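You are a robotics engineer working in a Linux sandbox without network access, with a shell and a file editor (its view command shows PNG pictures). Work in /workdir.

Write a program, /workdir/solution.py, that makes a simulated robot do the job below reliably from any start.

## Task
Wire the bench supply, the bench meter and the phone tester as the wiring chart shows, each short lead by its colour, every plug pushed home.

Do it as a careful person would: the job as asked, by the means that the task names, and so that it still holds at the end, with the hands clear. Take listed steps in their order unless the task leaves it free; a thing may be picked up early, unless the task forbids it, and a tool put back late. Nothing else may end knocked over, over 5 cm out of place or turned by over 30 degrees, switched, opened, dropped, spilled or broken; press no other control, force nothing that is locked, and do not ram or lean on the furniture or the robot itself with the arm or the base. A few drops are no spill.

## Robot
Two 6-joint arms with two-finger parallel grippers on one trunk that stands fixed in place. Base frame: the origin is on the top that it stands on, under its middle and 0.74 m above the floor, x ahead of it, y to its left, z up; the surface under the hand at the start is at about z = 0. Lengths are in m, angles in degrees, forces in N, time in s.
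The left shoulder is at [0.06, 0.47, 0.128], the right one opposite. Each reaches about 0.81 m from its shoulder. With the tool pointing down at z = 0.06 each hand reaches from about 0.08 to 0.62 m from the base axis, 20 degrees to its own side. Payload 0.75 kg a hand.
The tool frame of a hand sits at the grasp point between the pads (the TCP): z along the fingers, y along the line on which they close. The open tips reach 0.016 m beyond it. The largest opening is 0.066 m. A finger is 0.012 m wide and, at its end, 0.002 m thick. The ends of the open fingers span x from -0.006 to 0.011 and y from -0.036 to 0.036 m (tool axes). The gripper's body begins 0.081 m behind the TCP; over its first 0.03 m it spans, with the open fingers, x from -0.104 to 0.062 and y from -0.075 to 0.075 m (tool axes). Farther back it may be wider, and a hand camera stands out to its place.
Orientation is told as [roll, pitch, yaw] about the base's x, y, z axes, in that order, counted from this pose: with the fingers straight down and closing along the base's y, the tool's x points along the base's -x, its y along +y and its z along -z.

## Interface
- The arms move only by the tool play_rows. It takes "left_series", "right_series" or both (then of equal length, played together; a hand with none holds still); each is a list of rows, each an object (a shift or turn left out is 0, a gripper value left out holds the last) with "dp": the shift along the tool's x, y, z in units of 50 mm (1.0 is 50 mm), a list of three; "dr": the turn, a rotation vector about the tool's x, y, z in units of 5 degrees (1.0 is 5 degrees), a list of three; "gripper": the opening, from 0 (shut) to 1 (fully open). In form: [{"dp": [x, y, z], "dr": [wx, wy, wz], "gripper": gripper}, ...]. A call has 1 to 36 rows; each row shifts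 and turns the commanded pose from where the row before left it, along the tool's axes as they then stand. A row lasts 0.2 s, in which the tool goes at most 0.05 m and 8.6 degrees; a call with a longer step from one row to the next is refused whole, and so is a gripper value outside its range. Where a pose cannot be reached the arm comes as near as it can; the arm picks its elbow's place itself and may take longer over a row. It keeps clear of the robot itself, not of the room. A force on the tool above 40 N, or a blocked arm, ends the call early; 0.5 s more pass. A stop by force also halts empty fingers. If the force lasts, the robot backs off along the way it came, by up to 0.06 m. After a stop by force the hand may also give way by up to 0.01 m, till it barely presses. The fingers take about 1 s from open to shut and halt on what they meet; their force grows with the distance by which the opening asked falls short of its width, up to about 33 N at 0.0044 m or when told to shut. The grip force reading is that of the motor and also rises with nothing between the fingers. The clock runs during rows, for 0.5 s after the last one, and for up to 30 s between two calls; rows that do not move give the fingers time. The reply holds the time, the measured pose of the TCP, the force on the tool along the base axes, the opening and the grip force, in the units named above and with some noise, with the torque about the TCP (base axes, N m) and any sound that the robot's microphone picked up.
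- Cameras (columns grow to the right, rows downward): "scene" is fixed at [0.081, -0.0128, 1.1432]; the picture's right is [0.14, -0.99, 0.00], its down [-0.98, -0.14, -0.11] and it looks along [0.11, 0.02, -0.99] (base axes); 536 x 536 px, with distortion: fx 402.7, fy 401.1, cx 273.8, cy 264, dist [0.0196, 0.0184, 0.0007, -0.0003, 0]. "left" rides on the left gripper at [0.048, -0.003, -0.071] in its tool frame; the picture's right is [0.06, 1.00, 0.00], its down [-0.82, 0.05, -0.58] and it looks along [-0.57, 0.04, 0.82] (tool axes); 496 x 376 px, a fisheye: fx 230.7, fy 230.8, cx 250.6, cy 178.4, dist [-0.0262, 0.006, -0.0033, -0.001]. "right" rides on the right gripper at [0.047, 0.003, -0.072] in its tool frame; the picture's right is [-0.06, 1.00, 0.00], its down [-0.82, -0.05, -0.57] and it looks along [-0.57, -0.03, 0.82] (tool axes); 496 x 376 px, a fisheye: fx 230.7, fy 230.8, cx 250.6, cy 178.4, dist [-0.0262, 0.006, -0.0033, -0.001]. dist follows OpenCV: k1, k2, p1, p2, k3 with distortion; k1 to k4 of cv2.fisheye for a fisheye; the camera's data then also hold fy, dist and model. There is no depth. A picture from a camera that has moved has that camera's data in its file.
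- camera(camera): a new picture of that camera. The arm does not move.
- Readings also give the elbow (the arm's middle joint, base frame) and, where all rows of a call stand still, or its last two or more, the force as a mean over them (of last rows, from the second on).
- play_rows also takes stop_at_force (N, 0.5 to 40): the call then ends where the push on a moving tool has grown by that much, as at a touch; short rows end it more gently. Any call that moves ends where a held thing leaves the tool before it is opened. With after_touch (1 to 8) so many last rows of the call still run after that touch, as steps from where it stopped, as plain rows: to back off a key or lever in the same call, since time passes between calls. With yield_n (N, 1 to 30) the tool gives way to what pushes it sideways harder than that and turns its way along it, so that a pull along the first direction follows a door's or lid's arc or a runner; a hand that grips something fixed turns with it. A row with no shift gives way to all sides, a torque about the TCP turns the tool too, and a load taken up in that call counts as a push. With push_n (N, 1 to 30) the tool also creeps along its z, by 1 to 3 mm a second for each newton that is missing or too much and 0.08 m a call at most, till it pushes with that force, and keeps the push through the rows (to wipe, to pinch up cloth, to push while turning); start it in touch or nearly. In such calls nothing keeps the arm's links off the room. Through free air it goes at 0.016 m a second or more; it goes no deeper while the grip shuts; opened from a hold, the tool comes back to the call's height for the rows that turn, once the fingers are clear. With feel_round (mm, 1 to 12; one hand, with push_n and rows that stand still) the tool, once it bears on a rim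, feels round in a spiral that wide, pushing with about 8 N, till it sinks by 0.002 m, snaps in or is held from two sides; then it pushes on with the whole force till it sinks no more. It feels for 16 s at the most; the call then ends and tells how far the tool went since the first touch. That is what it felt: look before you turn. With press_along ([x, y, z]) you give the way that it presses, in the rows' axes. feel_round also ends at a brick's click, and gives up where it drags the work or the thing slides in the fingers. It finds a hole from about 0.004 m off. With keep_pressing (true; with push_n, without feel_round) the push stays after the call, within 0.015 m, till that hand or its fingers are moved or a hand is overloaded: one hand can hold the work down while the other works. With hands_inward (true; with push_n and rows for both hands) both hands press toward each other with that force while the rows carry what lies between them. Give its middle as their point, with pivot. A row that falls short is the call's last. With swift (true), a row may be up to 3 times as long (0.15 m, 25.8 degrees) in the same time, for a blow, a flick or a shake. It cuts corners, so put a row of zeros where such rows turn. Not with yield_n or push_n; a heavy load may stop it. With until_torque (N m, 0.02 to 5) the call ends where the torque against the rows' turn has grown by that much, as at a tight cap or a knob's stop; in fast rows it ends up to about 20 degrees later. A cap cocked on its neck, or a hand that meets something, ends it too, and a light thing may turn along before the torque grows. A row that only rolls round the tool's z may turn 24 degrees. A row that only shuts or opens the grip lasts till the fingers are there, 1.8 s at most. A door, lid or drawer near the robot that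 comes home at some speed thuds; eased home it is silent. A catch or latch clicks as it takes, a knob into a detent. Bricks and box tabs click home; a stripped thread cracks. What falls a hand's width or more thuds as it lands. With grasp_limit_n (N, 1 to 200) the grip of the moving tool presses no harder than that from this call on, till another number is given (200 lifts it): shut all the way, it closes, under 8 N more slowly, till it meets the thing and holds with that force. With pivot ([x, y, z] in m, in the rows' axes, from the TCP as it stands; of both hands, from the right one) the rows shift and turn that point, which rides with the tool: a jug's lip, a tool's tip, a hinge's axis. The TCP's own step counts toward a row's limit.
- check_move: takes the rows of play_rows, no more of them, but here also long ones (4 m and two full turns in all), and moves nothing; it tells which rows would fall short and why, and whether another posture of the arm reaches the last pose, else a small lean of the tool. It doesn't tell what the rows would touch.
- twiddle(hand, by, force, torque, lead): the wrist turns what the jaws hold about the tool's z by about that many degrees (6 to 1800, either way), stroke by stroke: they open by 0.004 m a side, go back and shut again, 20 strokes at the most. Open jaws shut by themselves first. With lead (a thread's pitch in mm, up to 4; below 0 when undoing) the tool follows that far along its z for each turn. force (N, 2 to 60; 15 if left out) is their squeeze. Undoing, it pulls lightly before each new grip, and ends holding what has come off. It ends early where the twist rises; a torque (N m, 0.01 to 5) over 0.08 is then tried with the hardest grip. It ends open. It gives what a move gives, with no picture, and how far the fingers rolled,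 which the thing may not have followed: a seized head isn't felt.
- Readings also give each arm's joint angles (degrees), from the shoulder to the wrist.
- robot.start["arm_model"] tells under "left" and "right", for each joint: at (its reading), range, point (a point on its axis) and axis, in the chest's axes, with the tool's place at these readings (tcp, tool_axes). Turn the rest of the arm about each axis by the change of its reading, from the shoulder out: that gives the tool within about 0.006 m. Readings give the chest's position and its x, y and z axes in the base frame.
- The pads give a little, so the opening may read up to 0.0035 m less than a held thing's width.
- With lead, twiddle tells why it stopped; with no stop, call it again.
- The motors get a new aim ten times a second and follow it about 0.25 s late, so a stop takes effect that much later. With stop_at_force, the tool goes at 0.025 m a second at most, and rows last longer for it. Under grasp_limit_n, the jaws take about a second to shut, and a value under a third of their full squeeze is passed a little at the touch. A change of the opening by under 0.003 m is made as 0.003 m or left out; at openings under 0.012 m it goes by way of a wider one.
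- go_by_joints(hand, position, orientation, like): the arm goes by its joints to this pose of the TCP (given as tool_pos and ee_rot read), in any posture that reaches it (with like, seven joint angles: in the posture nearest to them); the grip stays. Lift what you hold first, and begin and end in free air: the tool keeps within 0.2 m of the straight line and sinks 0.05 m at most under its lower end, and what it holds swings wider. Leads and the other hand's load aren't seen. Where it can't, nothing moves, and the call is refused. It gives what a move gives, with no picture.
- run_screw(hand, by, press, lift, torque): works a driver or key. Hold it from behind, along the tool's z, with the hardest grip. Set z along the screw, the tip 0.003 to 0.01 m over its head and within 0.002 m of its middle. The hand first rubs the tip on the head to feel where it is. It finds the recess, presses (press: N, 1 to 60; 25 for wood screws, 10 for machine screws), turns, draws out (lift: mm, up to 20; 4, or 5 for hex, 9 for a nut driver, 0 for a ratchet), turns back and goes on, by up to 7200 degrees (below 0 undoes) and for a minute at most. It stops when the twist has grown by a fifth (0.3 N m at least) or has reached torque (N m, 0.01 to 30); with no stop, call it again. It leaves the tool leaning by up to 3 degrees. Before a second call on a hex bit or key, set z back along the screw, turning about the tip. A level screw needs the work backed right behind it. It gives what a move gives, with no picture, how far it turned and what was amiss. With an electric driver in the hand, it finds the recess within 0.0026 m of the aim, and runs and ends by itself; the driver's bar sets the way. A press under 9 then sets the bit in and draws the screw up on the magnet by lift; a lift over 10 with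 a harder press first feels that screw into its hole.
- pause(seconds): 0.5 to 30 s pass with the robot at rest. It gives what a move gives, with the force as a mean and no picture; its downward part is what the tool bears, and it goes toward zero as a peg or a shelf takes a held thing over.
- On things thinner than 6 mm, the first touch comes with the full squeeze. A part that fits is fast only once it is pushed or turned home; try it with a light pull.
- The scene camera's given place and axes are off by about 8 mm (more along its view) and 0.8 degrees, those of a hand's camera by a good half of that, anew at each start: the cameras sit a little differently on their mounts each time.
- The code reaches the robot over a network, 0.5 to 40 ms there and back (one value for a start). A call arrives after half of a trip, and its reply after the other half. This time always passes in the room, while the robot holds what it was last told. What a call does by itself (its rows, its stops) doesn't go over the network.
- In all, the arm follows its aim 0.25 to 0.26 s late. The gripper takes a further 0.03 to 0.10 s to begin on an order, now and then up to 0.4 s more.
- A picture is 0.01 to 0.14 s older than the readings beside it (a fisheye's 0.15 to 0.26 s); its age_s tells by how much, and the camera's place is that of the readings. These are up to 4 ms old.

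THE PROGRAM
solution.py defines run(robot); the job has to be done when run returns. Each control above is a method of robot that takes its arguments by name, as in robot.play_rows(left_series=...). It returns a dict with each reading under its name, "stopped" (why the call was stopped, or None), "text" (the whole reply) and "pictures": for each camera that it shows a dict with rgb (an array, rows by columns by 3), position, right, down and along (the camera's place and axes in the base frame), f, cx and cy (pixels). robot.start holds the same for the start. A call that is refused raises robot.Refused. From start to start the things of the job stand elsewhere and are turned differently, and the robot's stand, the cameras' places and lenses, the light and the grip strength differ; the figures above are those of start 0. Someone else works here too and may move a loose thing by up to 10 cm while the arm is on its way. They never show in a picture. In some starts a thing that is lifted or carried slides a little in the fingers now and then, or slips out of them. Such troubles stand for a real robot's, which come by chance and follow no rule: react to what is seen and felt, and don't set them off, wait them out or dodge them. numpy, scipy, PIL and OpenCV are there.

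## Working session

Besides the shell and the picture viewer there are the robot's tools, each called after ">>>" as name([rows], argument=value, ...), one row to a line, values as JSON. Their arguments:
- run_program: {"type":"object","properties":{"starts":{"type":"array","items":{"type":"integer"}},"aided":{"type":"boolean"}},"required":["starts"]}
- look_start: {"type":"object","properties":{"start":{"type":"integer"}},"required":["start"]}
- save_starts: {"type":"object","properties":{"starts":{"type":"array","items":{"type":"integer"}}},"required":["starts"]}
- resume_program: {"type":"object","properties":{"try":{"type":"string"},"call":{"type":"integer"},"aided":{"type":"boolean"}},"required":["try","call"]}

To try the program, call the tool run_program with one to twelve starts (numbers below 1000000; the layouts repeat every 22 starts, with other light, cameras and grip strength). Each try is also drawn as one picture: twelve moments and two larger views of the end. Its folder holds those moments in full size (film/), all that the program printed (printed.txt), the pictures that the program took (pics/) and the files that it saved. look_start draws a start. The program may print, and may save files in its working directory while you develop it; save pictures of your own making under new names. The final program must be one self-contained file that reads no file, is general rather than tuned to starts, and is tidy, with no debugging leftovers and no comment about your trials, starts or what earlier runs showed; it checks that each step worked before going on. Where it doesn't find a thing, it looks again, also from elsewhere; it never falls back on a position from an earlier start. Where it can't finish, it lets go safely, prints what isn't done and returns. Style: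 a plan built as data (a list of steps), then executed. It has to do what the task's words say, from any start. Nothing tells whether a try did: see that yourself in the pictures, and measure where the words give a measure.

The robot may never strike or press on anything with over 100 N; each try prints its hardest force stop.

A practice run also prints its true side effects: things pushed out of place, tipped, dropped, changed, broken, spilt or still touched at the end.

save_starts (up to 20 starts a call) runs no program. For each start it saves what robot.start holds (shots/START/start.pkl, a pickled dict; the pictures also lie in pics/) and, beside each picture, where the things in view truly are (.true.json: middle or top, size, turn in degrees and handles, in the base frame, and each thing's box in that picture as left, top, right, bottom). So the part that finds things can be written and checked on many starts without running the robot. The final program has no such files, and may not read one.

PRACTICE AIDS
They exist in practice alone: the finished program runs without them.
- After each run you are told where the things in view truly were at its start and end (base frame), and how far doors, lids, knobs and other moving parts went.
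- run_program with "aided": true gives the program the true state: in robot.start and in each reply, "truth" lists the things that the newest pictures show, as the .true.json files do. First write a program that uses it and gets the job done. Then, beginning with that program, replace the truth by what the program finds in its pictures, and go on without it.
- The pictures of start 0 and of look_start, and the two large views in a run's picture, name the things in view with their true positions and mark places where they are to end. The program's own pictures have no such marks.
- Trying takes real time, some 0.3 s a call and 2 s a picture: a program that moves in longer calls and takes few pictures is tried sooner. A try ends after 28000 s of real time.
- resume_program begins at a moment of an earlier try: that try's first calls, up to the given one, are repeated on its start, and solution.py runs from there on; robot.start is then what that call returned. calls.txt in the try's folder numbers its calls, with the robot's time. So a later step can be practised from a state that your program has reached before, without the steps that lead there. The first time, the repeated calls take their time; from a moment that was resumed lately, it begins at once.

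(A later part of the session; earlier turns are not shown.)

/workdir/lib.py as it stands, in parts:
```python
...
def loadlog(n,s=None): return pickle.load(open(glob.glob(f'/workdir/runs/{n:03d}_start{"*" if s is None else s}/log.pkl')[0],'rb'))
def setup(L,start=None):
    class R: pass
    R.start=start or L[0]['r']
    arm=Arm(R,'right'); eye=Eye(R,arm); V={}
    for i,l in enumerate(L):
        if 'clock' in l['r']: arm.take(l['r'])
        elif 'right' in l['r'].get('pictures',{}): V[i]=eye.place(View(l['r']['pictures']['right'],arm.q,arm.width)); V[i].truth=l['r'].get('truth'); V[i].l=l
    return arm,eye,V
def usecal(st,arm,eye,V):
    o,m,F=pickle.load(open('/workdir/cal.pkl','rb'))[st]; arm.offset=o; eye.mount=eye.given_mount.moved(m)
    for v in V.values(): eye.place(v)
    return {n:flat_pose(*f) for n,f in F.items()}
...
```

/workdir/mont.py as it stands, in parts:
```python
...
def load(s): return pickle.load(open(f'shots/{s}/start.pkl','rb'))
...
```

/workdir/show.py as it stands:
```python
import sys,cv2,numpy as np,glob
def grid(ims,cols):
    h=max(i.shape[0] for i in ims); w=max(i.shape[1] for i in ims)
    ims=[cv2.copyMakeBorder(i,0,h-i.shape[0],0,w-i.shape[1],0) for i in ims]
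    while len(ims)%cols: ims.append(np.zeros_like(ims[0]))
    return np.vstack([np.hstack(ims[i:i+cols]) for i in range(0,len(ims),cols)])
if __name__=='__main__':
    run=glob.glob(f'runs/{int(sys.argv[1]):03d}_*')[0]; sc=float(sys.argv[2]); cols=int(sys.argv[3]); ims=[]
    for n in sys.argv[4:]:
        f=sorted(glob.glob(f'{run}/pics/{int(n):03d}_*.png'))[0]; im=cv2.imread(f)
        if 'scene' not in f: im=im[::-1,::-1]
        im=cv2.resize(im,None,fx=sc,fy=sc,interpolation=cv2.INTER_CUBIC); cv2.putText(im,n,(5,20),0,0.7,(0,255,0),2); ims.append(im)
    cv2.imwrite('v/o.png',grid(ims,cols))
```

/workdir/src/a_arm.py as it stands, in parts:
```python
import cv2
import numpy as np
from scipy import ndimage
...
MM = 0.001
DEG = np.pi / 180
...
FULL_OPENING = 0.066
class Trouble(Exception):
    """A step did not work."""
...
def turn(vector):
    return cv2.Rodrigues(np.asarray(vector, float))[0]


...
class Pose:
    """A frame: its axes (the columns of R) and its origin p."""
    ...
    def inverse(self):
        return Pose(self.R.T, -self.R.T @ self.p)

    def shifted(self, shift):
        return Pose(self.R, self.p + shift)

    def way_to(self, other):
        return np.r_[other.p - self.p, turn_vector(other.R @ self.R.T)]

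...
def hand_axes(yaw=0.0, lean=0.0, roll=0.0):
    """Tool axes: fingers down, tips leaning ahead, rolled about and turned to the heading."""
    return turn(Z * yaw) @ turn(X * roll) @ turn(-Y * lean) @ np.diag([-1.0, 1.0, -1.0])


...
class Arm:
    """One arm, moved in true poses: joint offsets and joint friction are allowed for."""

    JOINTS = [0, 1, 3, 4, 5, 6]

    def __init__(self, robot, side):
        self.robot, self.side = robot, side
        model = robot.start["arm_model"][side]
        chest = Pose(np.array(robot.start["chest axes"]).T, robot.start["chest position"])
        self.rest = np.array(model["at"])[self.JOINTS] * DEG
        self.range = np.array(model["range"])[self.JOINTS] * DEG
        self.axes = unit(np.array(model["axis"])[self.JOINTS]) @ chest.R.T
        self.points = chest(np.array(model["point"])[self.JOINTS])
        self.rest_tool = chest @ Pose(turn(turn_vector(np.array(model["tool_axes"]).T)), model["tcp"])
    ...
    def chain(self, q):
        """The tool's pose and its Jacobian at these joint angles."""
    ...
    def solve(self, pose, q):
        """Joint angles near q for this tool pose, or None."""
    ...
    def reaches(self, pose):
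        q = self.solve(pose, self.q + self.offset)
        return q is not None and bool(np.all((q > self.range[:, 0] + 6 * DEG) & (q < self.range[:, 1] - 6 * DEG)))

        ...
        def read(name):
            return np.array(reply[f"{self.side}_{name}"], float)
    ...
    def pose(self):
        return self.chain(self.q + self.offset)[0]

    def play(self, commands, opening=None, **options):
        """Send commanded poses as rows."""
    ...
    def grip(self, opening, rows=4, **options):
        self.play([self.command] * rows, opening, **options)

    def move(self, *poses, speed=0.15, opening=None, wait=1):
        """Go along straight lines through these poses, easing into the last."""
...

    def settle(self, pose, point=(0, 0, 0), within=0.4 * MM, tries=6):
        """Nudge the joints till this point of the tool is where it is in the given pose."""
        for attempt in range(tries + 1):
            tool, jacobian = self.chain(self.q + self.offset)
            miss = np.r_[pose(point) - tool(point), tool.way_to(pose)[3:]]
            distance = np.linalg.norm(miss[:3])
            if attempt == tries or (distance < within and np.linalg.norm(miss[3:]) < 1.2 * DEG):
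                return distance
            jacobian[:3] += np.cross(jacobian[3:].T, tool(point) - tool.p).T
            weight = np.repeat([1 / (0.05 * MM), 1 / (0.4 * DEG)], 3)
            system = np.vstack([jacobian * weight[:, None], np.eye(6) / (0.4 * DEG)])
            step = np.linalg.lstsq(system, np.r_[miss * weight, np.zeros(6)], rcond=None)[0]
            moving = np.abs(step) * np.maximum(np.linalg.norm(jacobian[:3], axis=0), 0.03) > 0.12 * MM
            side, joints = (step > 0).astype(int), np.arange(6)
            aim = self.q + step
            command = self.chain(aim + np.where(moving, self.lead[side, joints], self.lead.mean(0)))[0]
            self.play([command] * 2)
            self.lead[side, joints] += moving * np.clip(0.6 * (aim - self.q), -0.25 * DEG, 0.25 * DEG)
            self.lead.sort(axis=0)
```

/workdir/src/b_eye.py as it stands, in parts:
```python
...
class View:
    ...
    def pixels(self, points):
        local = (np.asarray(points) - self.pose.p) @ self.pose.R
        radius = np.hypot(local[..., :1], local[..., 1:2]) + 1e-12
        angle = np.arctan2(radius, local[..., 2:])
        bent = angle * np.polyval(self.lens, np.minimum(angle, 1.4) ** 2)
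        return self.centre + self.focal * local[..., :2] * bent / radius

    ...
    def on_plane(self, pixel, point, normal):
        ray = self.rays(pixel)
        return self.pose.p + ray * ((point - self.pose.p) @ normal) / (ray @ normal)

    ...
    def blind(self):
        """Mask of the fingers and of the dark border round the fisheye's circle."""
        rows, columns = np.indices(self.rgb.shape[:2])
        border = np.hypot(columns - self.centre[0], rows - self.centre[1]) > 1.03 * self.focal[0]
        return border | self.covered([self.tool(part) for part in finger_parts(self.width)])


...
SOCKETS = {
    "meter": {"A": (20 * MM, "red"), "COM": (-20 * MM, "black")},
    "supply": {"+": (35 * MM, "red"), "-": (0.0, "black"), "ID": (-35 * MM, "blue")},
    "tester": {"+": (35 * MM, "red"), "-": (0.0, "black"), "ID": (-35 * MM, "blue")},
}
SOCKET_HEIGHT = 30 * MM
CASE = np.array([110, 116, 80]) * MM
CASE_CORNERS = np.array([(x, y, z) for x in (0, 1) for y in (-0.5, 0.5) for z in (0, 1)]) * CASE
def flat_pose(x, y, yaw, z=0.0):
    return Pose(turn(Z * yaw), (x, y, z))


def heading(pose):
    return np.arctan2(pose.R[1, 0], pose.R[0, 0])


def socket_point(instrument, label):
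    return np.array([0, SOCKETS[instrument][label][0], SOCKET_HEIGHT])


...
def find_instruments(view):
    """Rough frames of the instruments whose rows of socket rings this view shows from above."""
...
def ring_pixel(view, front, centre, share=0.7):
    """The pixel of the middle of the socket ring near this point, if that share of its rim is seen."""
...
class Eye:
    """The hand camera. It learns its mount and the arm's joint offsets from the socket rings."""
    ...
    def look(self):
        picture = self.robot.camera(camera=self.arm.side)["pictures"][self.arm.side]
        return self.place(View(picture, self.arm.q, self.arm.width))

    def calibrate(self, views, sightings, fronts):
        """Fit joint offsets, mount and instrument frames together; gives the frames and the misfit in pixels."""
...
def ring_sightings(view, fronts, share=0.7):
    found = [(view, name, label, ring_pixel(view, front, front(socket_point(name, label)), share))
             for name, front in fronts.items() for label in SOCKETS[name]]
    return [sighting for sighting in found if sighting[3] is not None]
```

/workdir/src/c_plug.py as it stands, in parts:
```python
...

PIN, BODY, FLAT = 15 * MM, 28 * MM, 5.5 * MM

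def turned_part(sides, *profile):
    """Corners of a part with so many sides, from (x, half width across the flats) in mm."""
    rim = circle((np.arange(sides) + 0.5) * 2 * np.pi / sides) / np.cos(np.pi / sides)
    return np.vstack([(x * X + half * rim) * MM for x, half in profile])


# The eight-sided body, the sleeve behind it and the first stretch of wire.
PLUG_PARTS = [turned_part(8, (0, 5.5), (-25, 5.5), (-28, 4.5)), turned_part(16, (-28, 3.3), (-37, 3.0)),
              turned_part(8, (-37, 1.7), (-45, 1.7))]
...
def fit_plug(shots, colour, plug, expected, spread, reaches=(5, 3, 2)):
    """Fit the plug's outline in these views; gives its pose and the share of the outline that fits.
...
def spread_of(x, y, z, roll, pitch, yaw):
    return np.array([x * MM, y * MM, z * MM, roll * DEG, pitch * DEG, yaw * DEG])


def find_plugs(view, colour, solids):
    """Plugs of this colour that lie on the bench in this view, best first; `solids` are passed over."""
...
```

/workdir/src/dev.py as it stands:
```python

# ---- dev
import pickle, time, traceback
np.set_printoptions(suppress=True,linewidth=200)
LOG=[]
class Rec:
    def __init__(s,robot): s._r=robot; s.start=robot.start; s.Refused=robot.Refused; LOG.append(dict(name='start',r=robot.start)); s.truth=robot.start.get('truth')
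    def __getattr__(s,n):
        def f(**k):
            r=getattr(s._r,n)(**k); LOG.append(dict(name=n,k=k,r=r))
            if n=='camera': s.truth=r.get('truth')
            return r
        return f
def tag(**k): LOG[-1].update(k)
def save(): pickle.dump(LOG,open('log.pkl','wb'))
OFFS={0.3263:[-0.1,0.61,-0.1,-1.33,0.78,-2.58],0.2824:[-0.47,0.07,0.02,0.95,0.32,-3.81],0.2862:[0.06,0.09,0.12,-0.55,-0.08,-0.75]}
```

```bash
cd /workdir; python3 - <<'E'
s=open('src/c_plug.py').read()
s=s.replace("PIN, BODY, FLAT = 15 * MM, 28 * MM","PIN, BODY, FLAT = 16 * MM, 29 * MM").replace("(-25, 5.5), (-28, 4.5)), turned_part(16, (-28, 3.3), (-37, 3.0))","(-26, 5.5), (-29.1, 4.5)), turned_part(16, (-29, 3.1), (-36.6, 2.9))")
open('src/c_plug.py','w').write(s)
E
cat > t13.py <<'E'
from lib import *; import lib
for st in (1,2,7):
    L=loadlog(4,st); S0=pickle.load(open(f'shots/{st}/start.pkl','rb')); arm,eye,V=setup(L,S0); F=usecal(st,arm,eye,V)
    T={tuple(t['centre']):t for v in V.values() for t in v.truth if 'plug' in t['name']}
    TB={t['name'].split()[-1]:t for l in L for t in l['r']['truth']}
    S=[s for v in V.values() for s in ring_sightings(v,F)]
    for h in (30,31,32):
        lib.SOCKET_HEIGHT=h*MM; F,e=eye.calibrate(list(V.values()),S,F); R=[]
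        db=np.mean([F[n]([.055,0,0])[:2]-TB[n]['centre'][:2] for n in F],0)
        for t in T.values():
            c=t['name'].split()[0]; g0=flat_pose(*t['centre'][:2],(t['yaw']+90)*DEG,FLAT)@Pose(p=X*.0105); g=g0.shifted(np.r_[db,0]); vs=[]
            for v in V.values():
                p=v.pixels(g([[.005,0,0],[-.045,0,0],[-.015,.01,0],[-.015,-.01,0]])).astype(int)
                if np.linalg.norm(g.p-v.pose.p)<0.2 and (p>3).all() and (p<[492,372]).all() and not v.blind()[p[:,1],p[:,0]].any(): vs.append(v)
            if len(vs)<3: continue
            q,sh=fit_plug(vs[:8],c,g,g,spread_of(5,5,3,1,3,5),(8,5,3,2)); R.append(np.r_[(q.p-g0.p)*1000,q.R[2,0]/DEG,sh])
        print(st,h,len(S),round(e,3),(arm.offset/DEG).round(2),'box',(db*1000).round(1),'plugs',np.median(R,0).round(2),np.std(R,0).round(2))
E
time python3 t13.py
```

```text
1 30 156 0.166 [-0.    0.39  0.21 -1.26  0.86 -3.26] box [-3.1 -3.9] plugs [-2.92 -2.87 -1.33 -0.62  0.96] [0.7  0.39 0.13 0.1  0.03]
1 31 156 0.179 [-0.    0.33  0.15 -1.26  0.93 -3.26] box [-2.9 -3.8] plugs [-2.69 -2.76 -0.39 -0.59  0.96] [0.66 0.4  0.16 0.14 0.03]
1 32 156 0.186 [-0.    0.29  0.1  -1.26  0.99 -3.23] box [-2.7 -3.7] plugs [-2.45 -2.68  0.52 -0.59  0.96] [0.62 0.42 0.21 0.19 0.03]
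2 30 163 0.17 [-0.    0.12  0.16  0.91  0.31 -5.25] box [-3.6  2. ] plugs [-3.27  1.75 -1.5   0.02  0.96] [0.8  0.42 0.28 0.43 0.06]
2 31 163 0.16 [ 0.    0.08  0.08  0.92  0.39 -5.29] box [-3.4  2.2] plugs [-3.09  1.91 -0.48  0.06  0.97] [0.9  0.38 0.22 0.35 0.06]
2 32 163 0.169 [-0.    0.04 -0.    0.92  0.48 -5.32] box [-3.3  2.3] plugs [-2.92  2.06  0.54 -0.01  0.97] [1.03 0.38 0.22 0.29 0.06]
7 30 136 0.233 [-0.    0.09  0.23 -0.51 -0.11 -0.52] box [-0.6 -1.9] plugs [ 0.61 -1.9  -1.81 -0.18  0.95] [0.43 0.33 0.54 0.18 0.02]
7 31 136 0.192 [-0.    0.04  0.16 -0.51 -0.04 -0.54] box [-0.4 -1.8] plugs [ 0.81 -1.71 -0.91 -0.16  0.95] [0.36 0.32 0.45 0.18 0.03]
7 32 136 0.178 [ 0.   -0.01  0.08 -0.52  0.03 -0.56] box [-0.2 -1.7] plugs [ 1.   -1.53 -0.02 -0.1   0.95] [0.29 0.32 0.36 0.14 0.03]
real	0m35.123s
user	0m30.566s
sys	0m2.773s
```

```bash
cd /workdir; sed -i 's/^SOCKET_HEIGHT = 30 /SOCKET_HEIGHT = 31.5 /' src/b_eye.py; python3 t9.py | grep tips
python3 - <<'E'
s=open('/workdir/src/a_arm.py').read()
a=s.index('    def settle(')
s=s[:a]+'''    def settle(self, pose, point=(0, 0, 0), within=0.5 * MM, tries=6):
        """Nudge the joints till this point of the tool is where it is in the given pose."""
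        for attempt in range(tries + 1):
            tool, jacobian = self.chain(self.q + self.offset)
            miss = np.r_[pose(point) - tool(point), tool.way_to(pose)[3:]]
            distance = np.linalg.norm(miss[:3])
            if attempt == tries or (distance < within and np.linalg.norm(miss[3:]) < 1.5 * DEG):
                return distance
            jacobian[:3] += np.cross(jacobian[3:].T, tool(point) - tool.p).T
            step = self.best_nudge(jacobian, miss)
            before, lag = self.q, self.solve(self.command, self.q) - self.q
            side, joints = (step > 0).astype(int), np.arange(6)
            middle = self.lead.mean(0)
            lead = middle + 0.85 * (np.where(step == 0, np.clip(lag, *self.lead), self.lead[side, joints]) - middle)
            self.play([self.chain(before + lag + share * (step + lead - lag))[0] for share in (0.6, 0.9, 1, 1)])
            short = np.clip(before + step - self.q, -0.3 * DEG, 0.3 * DEG) * (step != 0)
            self.lead += 0.4 * short
            self.lead[side, joints] += 0.2 * short
            self.lead.sort(axis=0)

    def best_nudge(self, jacobian, miss):
        """A joint step against this miss; since each joint slips in jerks, only the worthwhile ones move."""
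        weight = np.repeat([1, 0.3 * MM / DEG], 3)
        system, jerks = jacobian * weight[:, None], self.JERK * np.linalg.norm(jacobian[:3], axis=0)
        options = []
        for chosen in itertools.product((0, 1), repeat=6):
            step = np.linalg.lstsq(system * chosen, miss * weight, rcond=None)[0] * chosen
            options.append((np.sum((system @ step - miss * weight) ** 2) + np.sum((jerks * chosen) ** 2), step))
        return min(options, key=lambda option: option[0])[1]
'''
s=s.replace("import cv2\n","import itertools\n\nimport cv2\n",1).replace("    JOINTS = [0, 1, 3, 4, 5, 6]\n","    JOINTS = [0, 1, 3, 4, 5, 6]\n    JERK = np.array([0.05, 0.1, 0.08, 0.1, 0.1, 0.1]) * DEG\n")
open('/workdir/src/a_arm.py','w').write(s)
E
cat > src/d_job.py <<'E'


# ---------------------------------------------------------------- the job

LEAN = 20 * DEG
GRIP_POINT = np.array([3, 0, 11]) * MM


class Job:
    def __init__(self, robot):
        self.arm = Arm(robot, "right")
        self.eye = Eye(robot, self.arm)
        self.fronts = {}

    def look_from(self, pose, **options):
        self.arm.move(pose, wait=2, **options)
        return self.eye.look()

    def survey(self):
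        """Find the three instruments, then view each from several sides to calibrate hand and camera."""
        views, sightings = [], []
        sweep = [(x, y) for x in (0.28, 0.21) for first in (-0.31, -0.38, -0.45) for y in np.arange(first, 0.05, 0.14)]
        for x, y in sweep:
            view = self.look_from(Pose(hand_axes(0, 10 * DEG), (x, y, 0.13)), opening=FULL_OPENING)
            views.append(view)
            for name, front in reversed(find_instruments(view).items()):
                rings = ring_sightings(view, {name: front})
                apart = all(np.linalg.norm(front.p - other.p) > 0.08 for other in self.fronts.values())
                if name not in self.fronts and apart and len(rings) == len(SOCKETS[name]):
                    self.fronts[name] = front
                    sightings += rings
            if len(self.fronts) == len(SOCKETS):
                break
        else:
            raise Trouble("not all of the instruments were found")
        sides = [(0.08, 0.075, 0, 18, 0), (0.10, 0.11, -28, 5, 12), (0.09, 0.065, 28, 25, -12)]
        for number, name in enumerate(reversed(list(self.fronts))):
            for distance, height, yaw, lean, roll in sides:
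                yaw *= (-1) ** number * DEG
                local = Pose(hand_axes(yaw, lean * DEG, roll * DEG), turn(Z * yaw) @ X * -distance + Z * height)
                if self.arm.reaches(self.fronts[name] @ local):
                    views.append(self.look_from(self.fronts[name] @ local))
                    front = find_instruments(views[-1]).get(name, self.fronts[name])
                    if np.linalg.norm(front.p - self.fronts[name].p) < 0.06:
                        sightings += ring_sightings(views[-1], {name: front})
            self.fronts, misfit = self.eye.calibrate(views, sightings, self.fronts)
        sightings = [sighting for view in views for sighting in ring_sightings(view, self.fronts)]
        self.fronts, misfit = self.eye.calibrate(views, sightings, self.fronts)
        dbg("survey", len(views), len(sightings), round(misfit, 2), (self.arm.offset / DEG).round(2), {n: (f.p.round(4), round(heading(f) / DEG, 1)) for n, f in self.fronts.items()})
        dbg_cal(self)

    def grasp_pose(self, plug, lean=LEAN, roll=0.0, gap=1.0 * MM):
        R = hand_axes(heading(plug), lean, roll)
        tips = np.array([(8.5, side * 8, 15.5) for side in (-1, 1)]) * MM
        p = plug(-14 * MM * X) - R @ GRIP_POINT
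        return Pose(R, (p[0], p[1], gap - (tips @ R[2]).min()))
E
cat >> src/dev.py <<'E'
_OUT=[]
def dbg(*a):
    if not _OUT: _OUT.append(open('out.txt','w'))
    print(len(LOG)-1,' '.join(str(x) for x in a).replace('np.float64','').replace('array',''),file=_OUT[0],flush=True)
def dbg_cal(j): tag(cal=(j.arm.offset,j.eye.given_mount.way_to(j.eye.mount),{n:(*f.p[:2],heading(f)) for n,f in j.fronts.items()}))
def mmdeg(w): return (w/np.repeat([MM,DEG],3)).round(1)
E
cat > e3.py <<'E'
def run(robot):
    robot=Rec(robot)
    try:
        j=Job(robot); a=j.arm; j.survey()
        plugs=[t for t in robot.start['truth'] if 'plug' in t['name']]
        for k,name,label in ((5,'supply','+'),(3,'tester','ID'),(0,'meter','COM')):
            t=plugs[k]; c=t['name'].split()[0]; sol=[f(CASE_CORNERS) for f in j.fronts.values()]
            p=flat_pose(*t['centre'][:2],(t['yaw']+90)*DEG,FLAT)@Pose(p=X*.0105)
            v1=j.look_from(j.grasp_pose(p).shifted(Z*0.06),opening=0.066); p=min(find_plugs(v1,c,sol),key=lambda q:np.linalg.norm(q.p-p.p))
            v2=j.look_from(j.grasp_pose(p).shifted(Z*0.018),opening=0.03)
            p,sh=fit_plug([v1,v2],c,p,flat_pose(*p.p[:2],heading(p),FLAT),spread_of(5,5,2,10,4,10)); dbg(c,'plug',mmdeg(Pose().way_to(p)),sh)
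            P=j.grasp_pose(p); a.move(P,speed=0.04,opening=0.022); dbg('settle',a.settle(P,within=0.0008)); a.grip(0,6)
            h=a.pose.inverse()@p; pitch=np.arctan2(h.R[2,0],-h.R[0,0]); h=Pose(hand_axes(0,pitch).T,h.p*[1,0,1]); dbg('w',a.width,(h.p*1000).round(1),pitch/DEG)
            v=j.look_from(P.shifted(Z*0.045),speed=0.06); q,sh=fit_plug([v],c,v.tool@h,v.tool@h,spread_of(2,1,.7,3,2,1)); dbg('held',mmdeg(Pose().way_to((v.tool@h).inverse()@q)),sh); h0=h; h=v.tool.inverse()@q
            f=j.fronts[name]; S=Pose(f.R,f(socket_point(name,label)))
            def at(d): return S@Pose(p=X*(d-PIN))@h.inverse()
            def where(): return mmdeg(Pose().way_to(S.inverse()@a.pose@h@Pose(p=X*PIN)))
            a.move(at(-0.03).shifted(Z*0.02),at(-0.014),speed=0.08,wait=2); v=j.eye.look()
            q,sh=fit_plug([v],c,v.tool@h,v.tool@h0,spread_of(2,1,.7,3,2,1)); dbg('held',mmdeg(Pose().way_to((v.tool@h0).inverse()@q)),sh); h=v.tool.inverse()@q
            px=ring_pixel(v,f,S.p,0.45); dbg('ring',px,None if px is None else (S.inverse()(v.on_plane(px,S.p,S.R[:,0]))*1000).round(2),where())
            if px is not None: S=Pose(S.R,v.on_plane(px,S.p,S.R[:,0]))
            a.move(at(-0.003),speed=0.03); dbg(where()); dbg('settle',a.settle(at(-0.002),h(X*PIN)),where()); j.eye.look()
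            for i in range(22):
                a.play([a.command.shifted(S.R[:,0]*0.001*k) for k in (1,2,2,2)])
                dbg('push',2*i+2,where(),'F',(a.force@S.R).round(1),'lag',((a.solve(a.command,a.q)-a.q)/DEG).round(2),[l for l in LOG[-1]['r']['text'].split('\n') if 'sound' in l or 'hear' in l])
                if i%4==3: j.eye.look(); dbg([(u['name'],u['centre'],u['yaw'],u['tilt']) for u in robot.truth if name in u['name'] or (u['name']==t['name'] and u['centre'][2]>.02)])
                if -(a.force@S.R)[0]>30: break
            j.eye.look(); dbg([(u['name'],u['centre'],u['yaw'],u['tilt']) for u in robot.truth if name in u['name'] or (u['name']==t['name'] and u['centre'][2]>.02)])
            a.move(a.pose); a.grip(0.022); j.look_from(a.pose.shifted(Z*0.05-X*.02)); dbg([(u['name'],u['centre'],u['yaw'],u['tilt']) for u in robot.truth if name in u['name'] or (u['name']==t['name'])])
    except Exception: dbg(traceback.format_exc())
    save()
E
cat src/[a-z]_*.py src/dev.py e3.py > solution.py
```

```text
tips [array([  7.14, -33.85,  16.  ]), array([ 7.13, 33.89, 16.  ])]
tips [array([  7.94, -33.44,  16.  ]), array([ 8.36, 33.14, 16.  ])]
tips [array([  8.47, -33.06,  16.  ]), array([ 8.61, 33.61, 16.  ])]
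```

>>> run_program(starts=[7], aided=true)

```text
start 7: the program ran to its end; ended at 218 s after 171 calls; force stops 0; side effects: none; picture: runs/008_start7/film.png
truly, at the start (base frame, m): short yellow lead middle [0.194, 0.017, 0.003]; yellow test plug middle [0.314, 0.028, 0.006], turned -113.0 degrees; yellow test plug middle [0.271, -0.076, 0.006], turned -113.0 degrees; short blue lead middle [0.183, -0.197, 0.003]; blue test plug middle [0.281, -0.127, 0.006], turned -82.0 degrees; blue test plug middle [0.296, -0.238, 0.006], turned -83.0 degrees; short red lead middle [0.201, -0.26, 0.003]; red test plug middle [0.29, -0.177, 0.006], turned -72.0 degrees; red test plug middle [0.318, -0.286, 0.006], turned -76.0 degrees; short black lead middle [0.312, -0.464, 0.003]; black test plug middle [0.416, -0.402, 0.006], turned -87.0 degrees; black test plug middle [0.422, -0.514, 0.006], turned -87.0 degrees; teal sleeve middle [0.326, 0.485, 0.027], turned -78.0 degrees; black cell shell middle [0.221, 0.48, 0.018], turned -82.0 degrees; steel cradle middle [0.326, 0.37, 0.012], turned -90.0 degrees; phone tester middle [0.46, -0.309, 0.047], turned -88.0 degrees
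truly, at the end (base frame, m): short yellow lead middle [0.241, -0.028, 0.009]; yellow test plug middle [0.389, -0.052, 0.031], turned -91.0 degrees; yellow test plug middle [0.271, -0.079, 0.006], turned -92.0 degrees; short blue lead middle [0.239, -0.26, 0.003]; blue test plug middle [0.28, -0.123, 0.006], turned -57.0 degrees; blue test plug middle [0.377, -0.345, 0.006], turned -101.0 degrees; short red lead middle [0.267, -0.189, 0.009]; red test plug middle [0.312, -0.15, 0.006], turned -81.0 degrees; red test plug middle [0.382, -0.131, 0.032], turned -92.0 degrees; short black lead middle [0.312, -0.464, 0.003]; black test plug middle [0.416, -0.402, 0.006], turned -87.0 degrees; black test plug middle [0.422, -0.514, 0.006], turned -87.0 degrees; bench meter middle [0.462, -0.032, 0.04], turned -90.0 degrees; bench supply middle [0.452, -0.169, 0.04], turned -93.0 degrees; green cell middle [0.377, 0.19, 0.038], turned -90.0 degrees; rusty cell middle [0.334, 0.19, 0.038], turned -90.0 degrees
```

```bash
cd /workdir; cat runs/007*/out.txt | tr -s ' '
```

```text
cat: 'runs/007*/out.txt': No such file or directory
```

```bash
cd /workdir && ls runs && cat runs/008_start7/out.txt | tr -s ' '
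```

```text
003_start0
004_start1
004_start2
004_start7
005_start1
005_start7
006_start7
008_start7
36 survey 18 55 0.14 [-0. 0.01 0.09 -0.52 0.05 -0.46] {'supply': (([ 0.3948, -0.1716, 0. ]), (-0.1)), 'meter': (([ 0.3888, -0.0372, 0. ]), (-1.4)), 'tester': (([ 0.4046, -0.3119, 0. ]), (1.7))}
40 red plug [ 328.9 -284.7 5. 5.6 -0.2 13.5] 1.0
42 settle 0.0004837902456526525
43 w 0.0104 [-9.5 -0. 17.5] 19.016780510589157
45 held [-0.8 0.1 0.8 1.2 1.3 -0.1] 0.9705882352941176
47 held [-0.9 0.1 0.8 2. 1.5 -0.1] 0.9514563106796117
47 ring [243.25491602 193.90821067] [ 0. -0.08 -0.14] [-14. -0.2 0.5 0.5 -0.1 0.3]
48 [-3.2 -0.7 -0.6 0. -0.1 0.1]
51 settle 0.00022934507083539906 [-2. -0.2 -0.1 -0. -0.8 0. ]
53 push 2 [-2. 0. -0. -0.2 -0.7 0.4] F [-3.7 -4.9 -0.9] lag [-0.1 0.08 -0.43 0.46 0.1 -0.32] []
54 push 4 [-0.4 0.3 0.9 -0.2 -0.8 0.4] F [-6.1 -7.9 -0.1] lag [-0.18 0.22 -0.5 0.54 0.12 -0.42] []
55 push 6 [ 1.3 0.7 1. -0.1 -0.8 0.4] F [-6.9 -9.2 -0.8] lag [-0.23 0.25 -0.51 0.51 0.16 -0.49] []
56 push 8 [ 2.5 0.3 0.4 -0.1 -0.7 0.3] F [-7.8 -9.9 -0.3] lag [-0.27 0.26 -0.63 0.47 0.14 -0.59] []
57 [('red test plug', [0.371, -0.135, 0.031], -90.0, 92), ('bench supply', [0.45, -0.17, 0.04], -90.0, 0)]
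58 push 10 [ 2.9 0.3 0.3 -0.1 -0.6 0.2] F [-11. -11.5 1.3] lag [-0.42 0.34 -0.72 0.34 -0.01 -0.77] []
59 push 12 [ 4.4 0.1 0.2 -0.1 -0.5 0.2] F [-12.8 -12.1 2.8] lag [-0.44 0.4 -0.81 0.3 0.03 -0.76] []
60 push 14 [ 4.9 0.2 0.3 -0.1 -0.5 0.3] F [-12.2 -10.8 3.3] lag [-0.59 0.53 -1.01 0.29 0.03 -0.87] []
61 push 16 [ 7.9 0.2 0.5 -0.1 -0.5 0.4] F [-9.8 -8.2 2.9] lag [-0.46 0.51 -0.92 0.25 0.08 -0.55] []
62 [('red test plug', [0.376, -0.135, 0.031], -90.0, 91), ('bench supply', [0.45, -0.17, 0.04], -90.0, 0)]
63 push 18 [ 8.8 0.4 0.2 -0.2 -0.3 0.1] F [-14.5 -13. 3.5] lag [-0.58 0.45 -0.84 0.12 -0.17 -0.81] []
64 push 20 [ 9.1 0.5 0. -0.2 -0.3 0.3] F [-15.1 -12.4 3.6] lag [-0.73 0.61 -1.1 0.08 -0.12 -0.81] []
65 push 22 [ 9.6 0.3 0. -0.3 -0.1 0.1] F [-18.7 -15.3 4.9] lag [-0.86 0.66 -1.13 -0.05 -0.38 -1.01] []
66 push 24 [ 9.7 0.5 -0.2 -0.3 0.1 0. ] F [-20.9 -16.6 6.6] lag [-1.02 0.72 -1.2 -0.25 -0.57 -1.08] []
67 [('red test plug', [0.378, -0.135, 0.031], -90.0, 91), ('bench supply', [0.45, -0.17, 0.04], -90.0, 0)]
68 push 26 [ 9.8 0.6 -0.4 -0.4 0.3 0. ] F [-23.8 -18.3 8. ] lag [-1.18 0.81 -1.32 -0.41 -0.71 -1.08] []
69 push 28 [ 9.9 0.5 -0.6 -0.4 0.5 0. ] F [-24.8 -17.3 8.9] lag [-1.29 0.96 -1.55 -0.62 -0.74 -1.07] []
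70 push 30 [10.6 1.2 -1.1 -0.3 0.6 0. ] F [-27.7 -18.8 9.4] lag [-1.41 0.98 -1.61 -0.76 -0.72 -1.14] []
71 push 32 [11.8 2.1 -1.2 -0.2 0.7 -0.1] F [-28.6 -18.9 9.8] lag [-1.52 0.95 -1.57 -0.84 -0.74 -1.31] []
72 [('red test plug', [0.38, -0.133, 0.031], -91.0, 93), ('bench supply', [0.45, -0.169, 0.04], -91.0, 0)]
73 push 34 [12. 2.6 -1.5 -0.2 0.8 -0.1] F [-27.8 -17.6 9.2] lag [-1.72 1. -1.68 -0.9 -0.8 -1.52] []
74 push 36 [13.8 3.2 -1.5 -0.2 0.8 -0.2] F [-29.6 -18.2 10.5] lag [-1.79 0.94 -1.59 -0.9 -0.86 -1.69] []
75 push 38 [14.8 4.2 -1.6 -0.1 0.8 -0.2] F [-30.6 -19.4 10.8] lag [-1.92 0.95 -1.62 -0.95 -0.81 -1.8 ] []
76 [('red test plug', [0.382, -0.131, 0.031], -92.0, 94), ('bench supply', [0.452, -0.169, 0.04], -93.0, 0)]
80 [('red test plug', [0.292, -0.169, 0.006], -117.0, 90), ('red test plug', [0.382, -0.131, 0.032], -92.0, 91), ('bench supply', [0.452, -0.169, 0.04], -93.0, 0)]
84 blue plug [ 307.2 -238.2 5.4 5.3 0.5 7.2] 0.9761904761904762
85 settle 0.0006080495726973216
86 w 0.0104 [-9.7 0. 16.9] 20.302448624527376
88 held [-0.9 0. 0.7 1.4 1.2 -0.7] 0.9803921568627451
90 held [-0.7 -0. 0.6 1.8 0.8 -0.7] 0.9509803921568627
90 ring [242.81790054 199.61970135] [ 0. -0.05 0.04] [-15.6 -0.3 -1.9 0.6 -0.4 0.3]
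91 [-4.8 -0.2 -1.5 0.2 -0.1 0.4]
95 settle 0.00042246630134837624 [-2.1 0.4 -0.2 0.2 -1.1 -0.5]
97 push 2 [-3. 0.5 -0.7 0.1 -0.8 -0.1] F [-6.5 -2.4 -1.3] lag [ 0.02 0.11 -0.45 0.11 0.23 -0.07] []
98 push 4 [-1.6 1.1 -0.7 0.1 -0.8 -0.1] F [-8.2 -3.6 0.3] lag [-0.16 0.15 -0.52 0.24 0.2 -0.37] []
99 push 6 [ 0.2 0.6 -0.6 0. -0.8 -0.1] F [-8.6 -3.4 0.2] lag [-0.11 0.22 -0.59 0.29 0.22 -0.37] []
100 push 8 [ 0.4 0.4 -0.7 0.1 -0.6 -0.4] F [-16.5 -5.5 4.8] lag [-0.25 0.41 -0.76 0.2 -0.05 -0.68] []
101 [('blue test plug', [0.38, -0.346, 0.03], -88.0, 92), ('phone tester', [0.46, -0.309, 0.047], -88.0, 0)]
102 push 10 [ 0.6 0.5 -2.9 -0. -0.3 -0.4] F [-18.5 -4.1 5.6] lag [-0.38 0.24 -0.97 0.16 -0.03 -0.76] []
103 push 12 [ 1. 0.4 -5.3 -0.1 0.2 -0.5] F [-21.3 -5.3 3.6] lag [-0.46 -0.01 -1.07 0. -0.11 -0.85] []
104 push 14 [ 3.3 -0.3 -4.8 -0.1 0.2 -0.4] F [-15. -3.5 3. ] lag [-0.22 0.08 -1.06 -0.27 -0.1 -0.26] []
105 push 16 [ 3.7 -0.3 -4.9 -0. 0.3 -0.3] F [-19.7 -3.9 4.4] lag [-0.27 0.31 -1.33 -0.44 -0.08 -0.05] []
106 [('blue test plug', [0.383, -0.346, 0.028], -88.0, 100), ('phone tester', [0.46, -0.309, 0.047], -88.0, 0)]
107 push 18 [ 4.9 -0.4 -6.9 -0.1 0.5 -0.4] F [-21.8 -5.4 3.1] lag [-0.3 0.06 -1.4 -0.49 -0.04 -0.22] []
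108 push 20 [ 5.2 -0.4 -8.4 -0.1 0.8 -0.4] F [-23.9 -5.4 1.6] lag [-0.38 0.01 -1.61 -0.58 -0.03 -0.22] []
109 push 22 [ 5.8 -0.3 -9.6 -0.2 1. -0.3] F [-24.8 -5.4 1.4] lag [-0.47 -0.03 -1.77 -0.64 -0.06 -0.2 ] []
110 push 24 [ 6.7 -0.4 -11. -0.2 1.3 -0.3] F [-27.3 -5.3 -0.5] lag [-0.43 -0.16 -1.83 -0.98 -0.13 0.14] []
111 [('blue test plug', [0.385, -0.347, 0.023], -88.0, 112), ('phone tester', [0.46, -0.309, 0.047], -88.0, 0)]
112 push 26 [ 6.9 -0.7 -11.8 -0.3 1.6 -0.3] F [-27.5 -5.7 -1.2] lag [-0.57 -0.1 -2.02 -0.86 -0.31 -0.06] []
113 push 28 [ 8.1 -0.7 -13.4 -0.4 1.8 -0.3] F [-28.4 -5.2 -0.9] lag [-0.63 -0.3 -2.07 -0.83 -0.34 -0.15] []
114 push 30 [ 8.9 -0.7 -14.5 -0.4 2. -0.4] F [-30.7 -5.4 -2.6] lag [-0.63 -0.32 -2.21 -1.06 -0.33 -0.01] []
115 [('phone tester', [0.46, -0.309, 0.047], -88.0, 0)]
119 [('blue test plug', [0.28, -0.123, 0.006], -57.0, 90), ('blue test plug', [0.377, -0.345, 0.006], -101.0, 90), ('phone tester', [0.46, -0.309, 0.047], -88.0, 0)]
123 yellow plug [324.1 22.4 6.2 4.9 0.3 -22.8] 0.9822485207100592
129 settle 0.00026980007844185956
130 w 0.0104 [-10. -0. 16.4] 21.984328212725504
132 held [-0.4 0.1 -0.5 -0.2 0.7 -0.1] 0.9489795918367347
134 held [-0.2 0.1 -0.3 0.6 0.1 -0.2] 0.797979797979798
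134 ring [241.63495328 192.45002053] [0. 0.27 0.09] [-14. 1.1 1.1 0.8 -1. 0.2]
135 [-4.3 0.9 -2.8 -0.3 -0.1 0.4]
138 settle 0.00047865534523666746 [-2.1 0.4 0.1 -0.2 -1.2 -0.7]
140 push 2 [-0.5 -0.8 -0.1 -0.4 -1.2 -0.8] F [-4.3 -8.2 -1.1] lag [-0.15 -0.1 -1.14 0.46 0.62 -0.3 ] []
141 push 4 [ 0.8 -0.3 1.1 -0.2 -1.2 -0.7] F [-5.7 -9.6 -0.8] lag [-0.22 0.07 -1.2 0.4 0.66 -0.28] []
142 push 6 [ 1.2 -0.2 0.9 -0.2 -1.1 -0.6] F [ -7. -10.2 -0.5] lag [-0.36 0.19 -1.4 0.34 0.68 -0.24] []
143 push 8 [ 2.6 -0.1 0.3 -0.2 -0.9 -0.9] F [ -9. -13.7 -0.6] lag [-0.39 0.03 -1.17 0.14 0.42 -0.48] []
144 [('yellow test plug', [0.365, -0.054, 0.031], -92.0, 92), ('bench meter', [0.443, -0.036, 0.04], -91.0, 0)]
145 push 10 [ 3.1 -0. 0.3 -0.3 -0.8 -1. ] F [-10.9 -14.7 0.4] lag [-0.53 0.09 -1.23 0.06 0.28 -0.58] []
146 push 12 [ 3.5 0.1 0.5 -0.3 -0.7 -0.9] F [ -9.7 -10.7 0.7] lag [-0.68 0.25 -1.44 0.02 0.3 -0.64] []
147 push 14 [ 3.7 0.1 0.5 -0.3 -0.6 -1.1] F [-13.1 -16.3 1.5] lag [-0.84 0.32 -1.52 -0.11 0.13 -0.91] []
148 push 16 [ 4.4 0.3 0.3 -0.3 -0.4 -1.2] F [-16.3 -18.6 2.7] lag [-0.9 0.32 -1.46 -0.35 -0.07 -0.86] []
149 [('yellow test plug', [0.367, -0.054, 0.031], -93.0, 92), ('bench meter', [0.443, -0.036, 0.04], -91.0, 0)]
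150 push 18 [ 7.3 0.3 0.5 -0.3 -0.4 -0.7] F [-13.8 -14.3 3.7] lag [-0.8 0.4 -1.6 -0.29 0.2 -0.44] []
151 push 20 [ 7.2 0.3 0.4 -0.4 -0.3 -0.9] F [-17.7 -19.8 4. ] lag [-1.01 0.46 -1.67 -0.34 -0.04 -0.73] []
152 push 22 [ 7.7 1. 0.3 -0.4 -0.1 -1. ] F [-19.7 -20.6 4.9] lag [-1.13 0.44 -1.58 -0.58 -0.21 -0.79] []
153 push 24 [ 8.2 1.4 0.2 -0.4 -0.1 -0.9] F [-20.1 -19.7 5.4] lag [-1.3 0.51 -1.72 -0.55 -0.18 -0.87] []
154 [('yellow test plug', [0.371, -0.053, 0.031], -93.0, 92), ('bench meter', [0.444, -0.036, 0.04], -91.0, 0)]
155 push 26 [ 9.2 1.9 -0.1 -0.4 -0.1 -0.8] F [-20.2 -18.1 5.4] lag [-1.41 0.54 -1.82 -0.57 -0.11 -0.92] []
156 push 28 [10.1 2.4 -0.1 -0.3 0. -0.7] F [-20.2 -19. 4. ] lag [-1.49 0.6 -1.9 -0.68 -0.08 -0.88] []
157 push 30 [11.1 3.1 -0.1 -0.3 -0. -0.7] F [-20.4 -17.1 6. ] lag [-1.62 0.63 -1.96 -0.66 -0.04 -0.97] []
158 push 32 [15.9 3.8 -0.4 -0.3 -0.1 -0.4] F [-16. -12.6 3.4] lag [-1.36 0.36 -1.56 -0.68 0.05 -0.43] []
159 [('yellow test plug', [0.378, -0.051, 0.031], -92.0, 93), ('bench meter', [0.451, -0.033, 0.04], -92.0, 0)]
160 push 34 [18. 3.9 -0.4 -0.3 -0.2 -0.4] F [-16.5 -14.2 3.2] lag [-1.38 0.35 -1.59 -0.54 0.09 -0.5 ] []
161 push 36 [20.4 3.8 -0.4 -0.3 -0.2 -0.3] F [-16.7 -13.2 2.8] lag [-1.32 0.39 -1.65 -0.54 0.19 -0.35] []
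162 push 38 [21.9 3.8 -0.3 -0.3 -0.2 -0.2] F [-16.6 -13.1 3.3] lag [-1.37 0.48 -1.8 -0.5 0.25 -0.42] []
163 push 40 [24.2 3.8 -0.4 -0.3 -0.2 -0.1] F [-16.6 -13.9 2.6] lag [-1.35 0.48 -1.83 -0.44 0.31 -0.3 ] []
164 [('yellow test plug', [0.386, -0.052, 0.031], -92.0, 93), ('bench meter', [0.459, -0.032, 0.04], -90.0, 0)]
165 push 42 [27.2 3.7 -0.1 -0.3 -0.3 -0.1] F [-17.2 -14.9 2. ] lag [-1.23 0.47 -1.77 -0.46 0.35 -0.17] []
166 push 44 [27.3 3.8 -0.1 -0.3 -0.2 -0.2] F [-19.9 -17.4 3.8] lag [-1.41 0.6 -1.98 -0.49 0.32 -0.44] []
167 [('yellow test plug', [0.389, -0.051, 0.031], -92.0, 93), ('bench meter', [0.462, -0.032, 0.04], -90.0, 0)]
171 [('yellow test plug', [0.389, -0.052, 0.031], -91.0, 92), ('yellow test plug', [0.271, -0.079, 0.006], -92.0, 90), ('bench meter', [0.462, -0.032, 0.04], -90.0, 0)]
```

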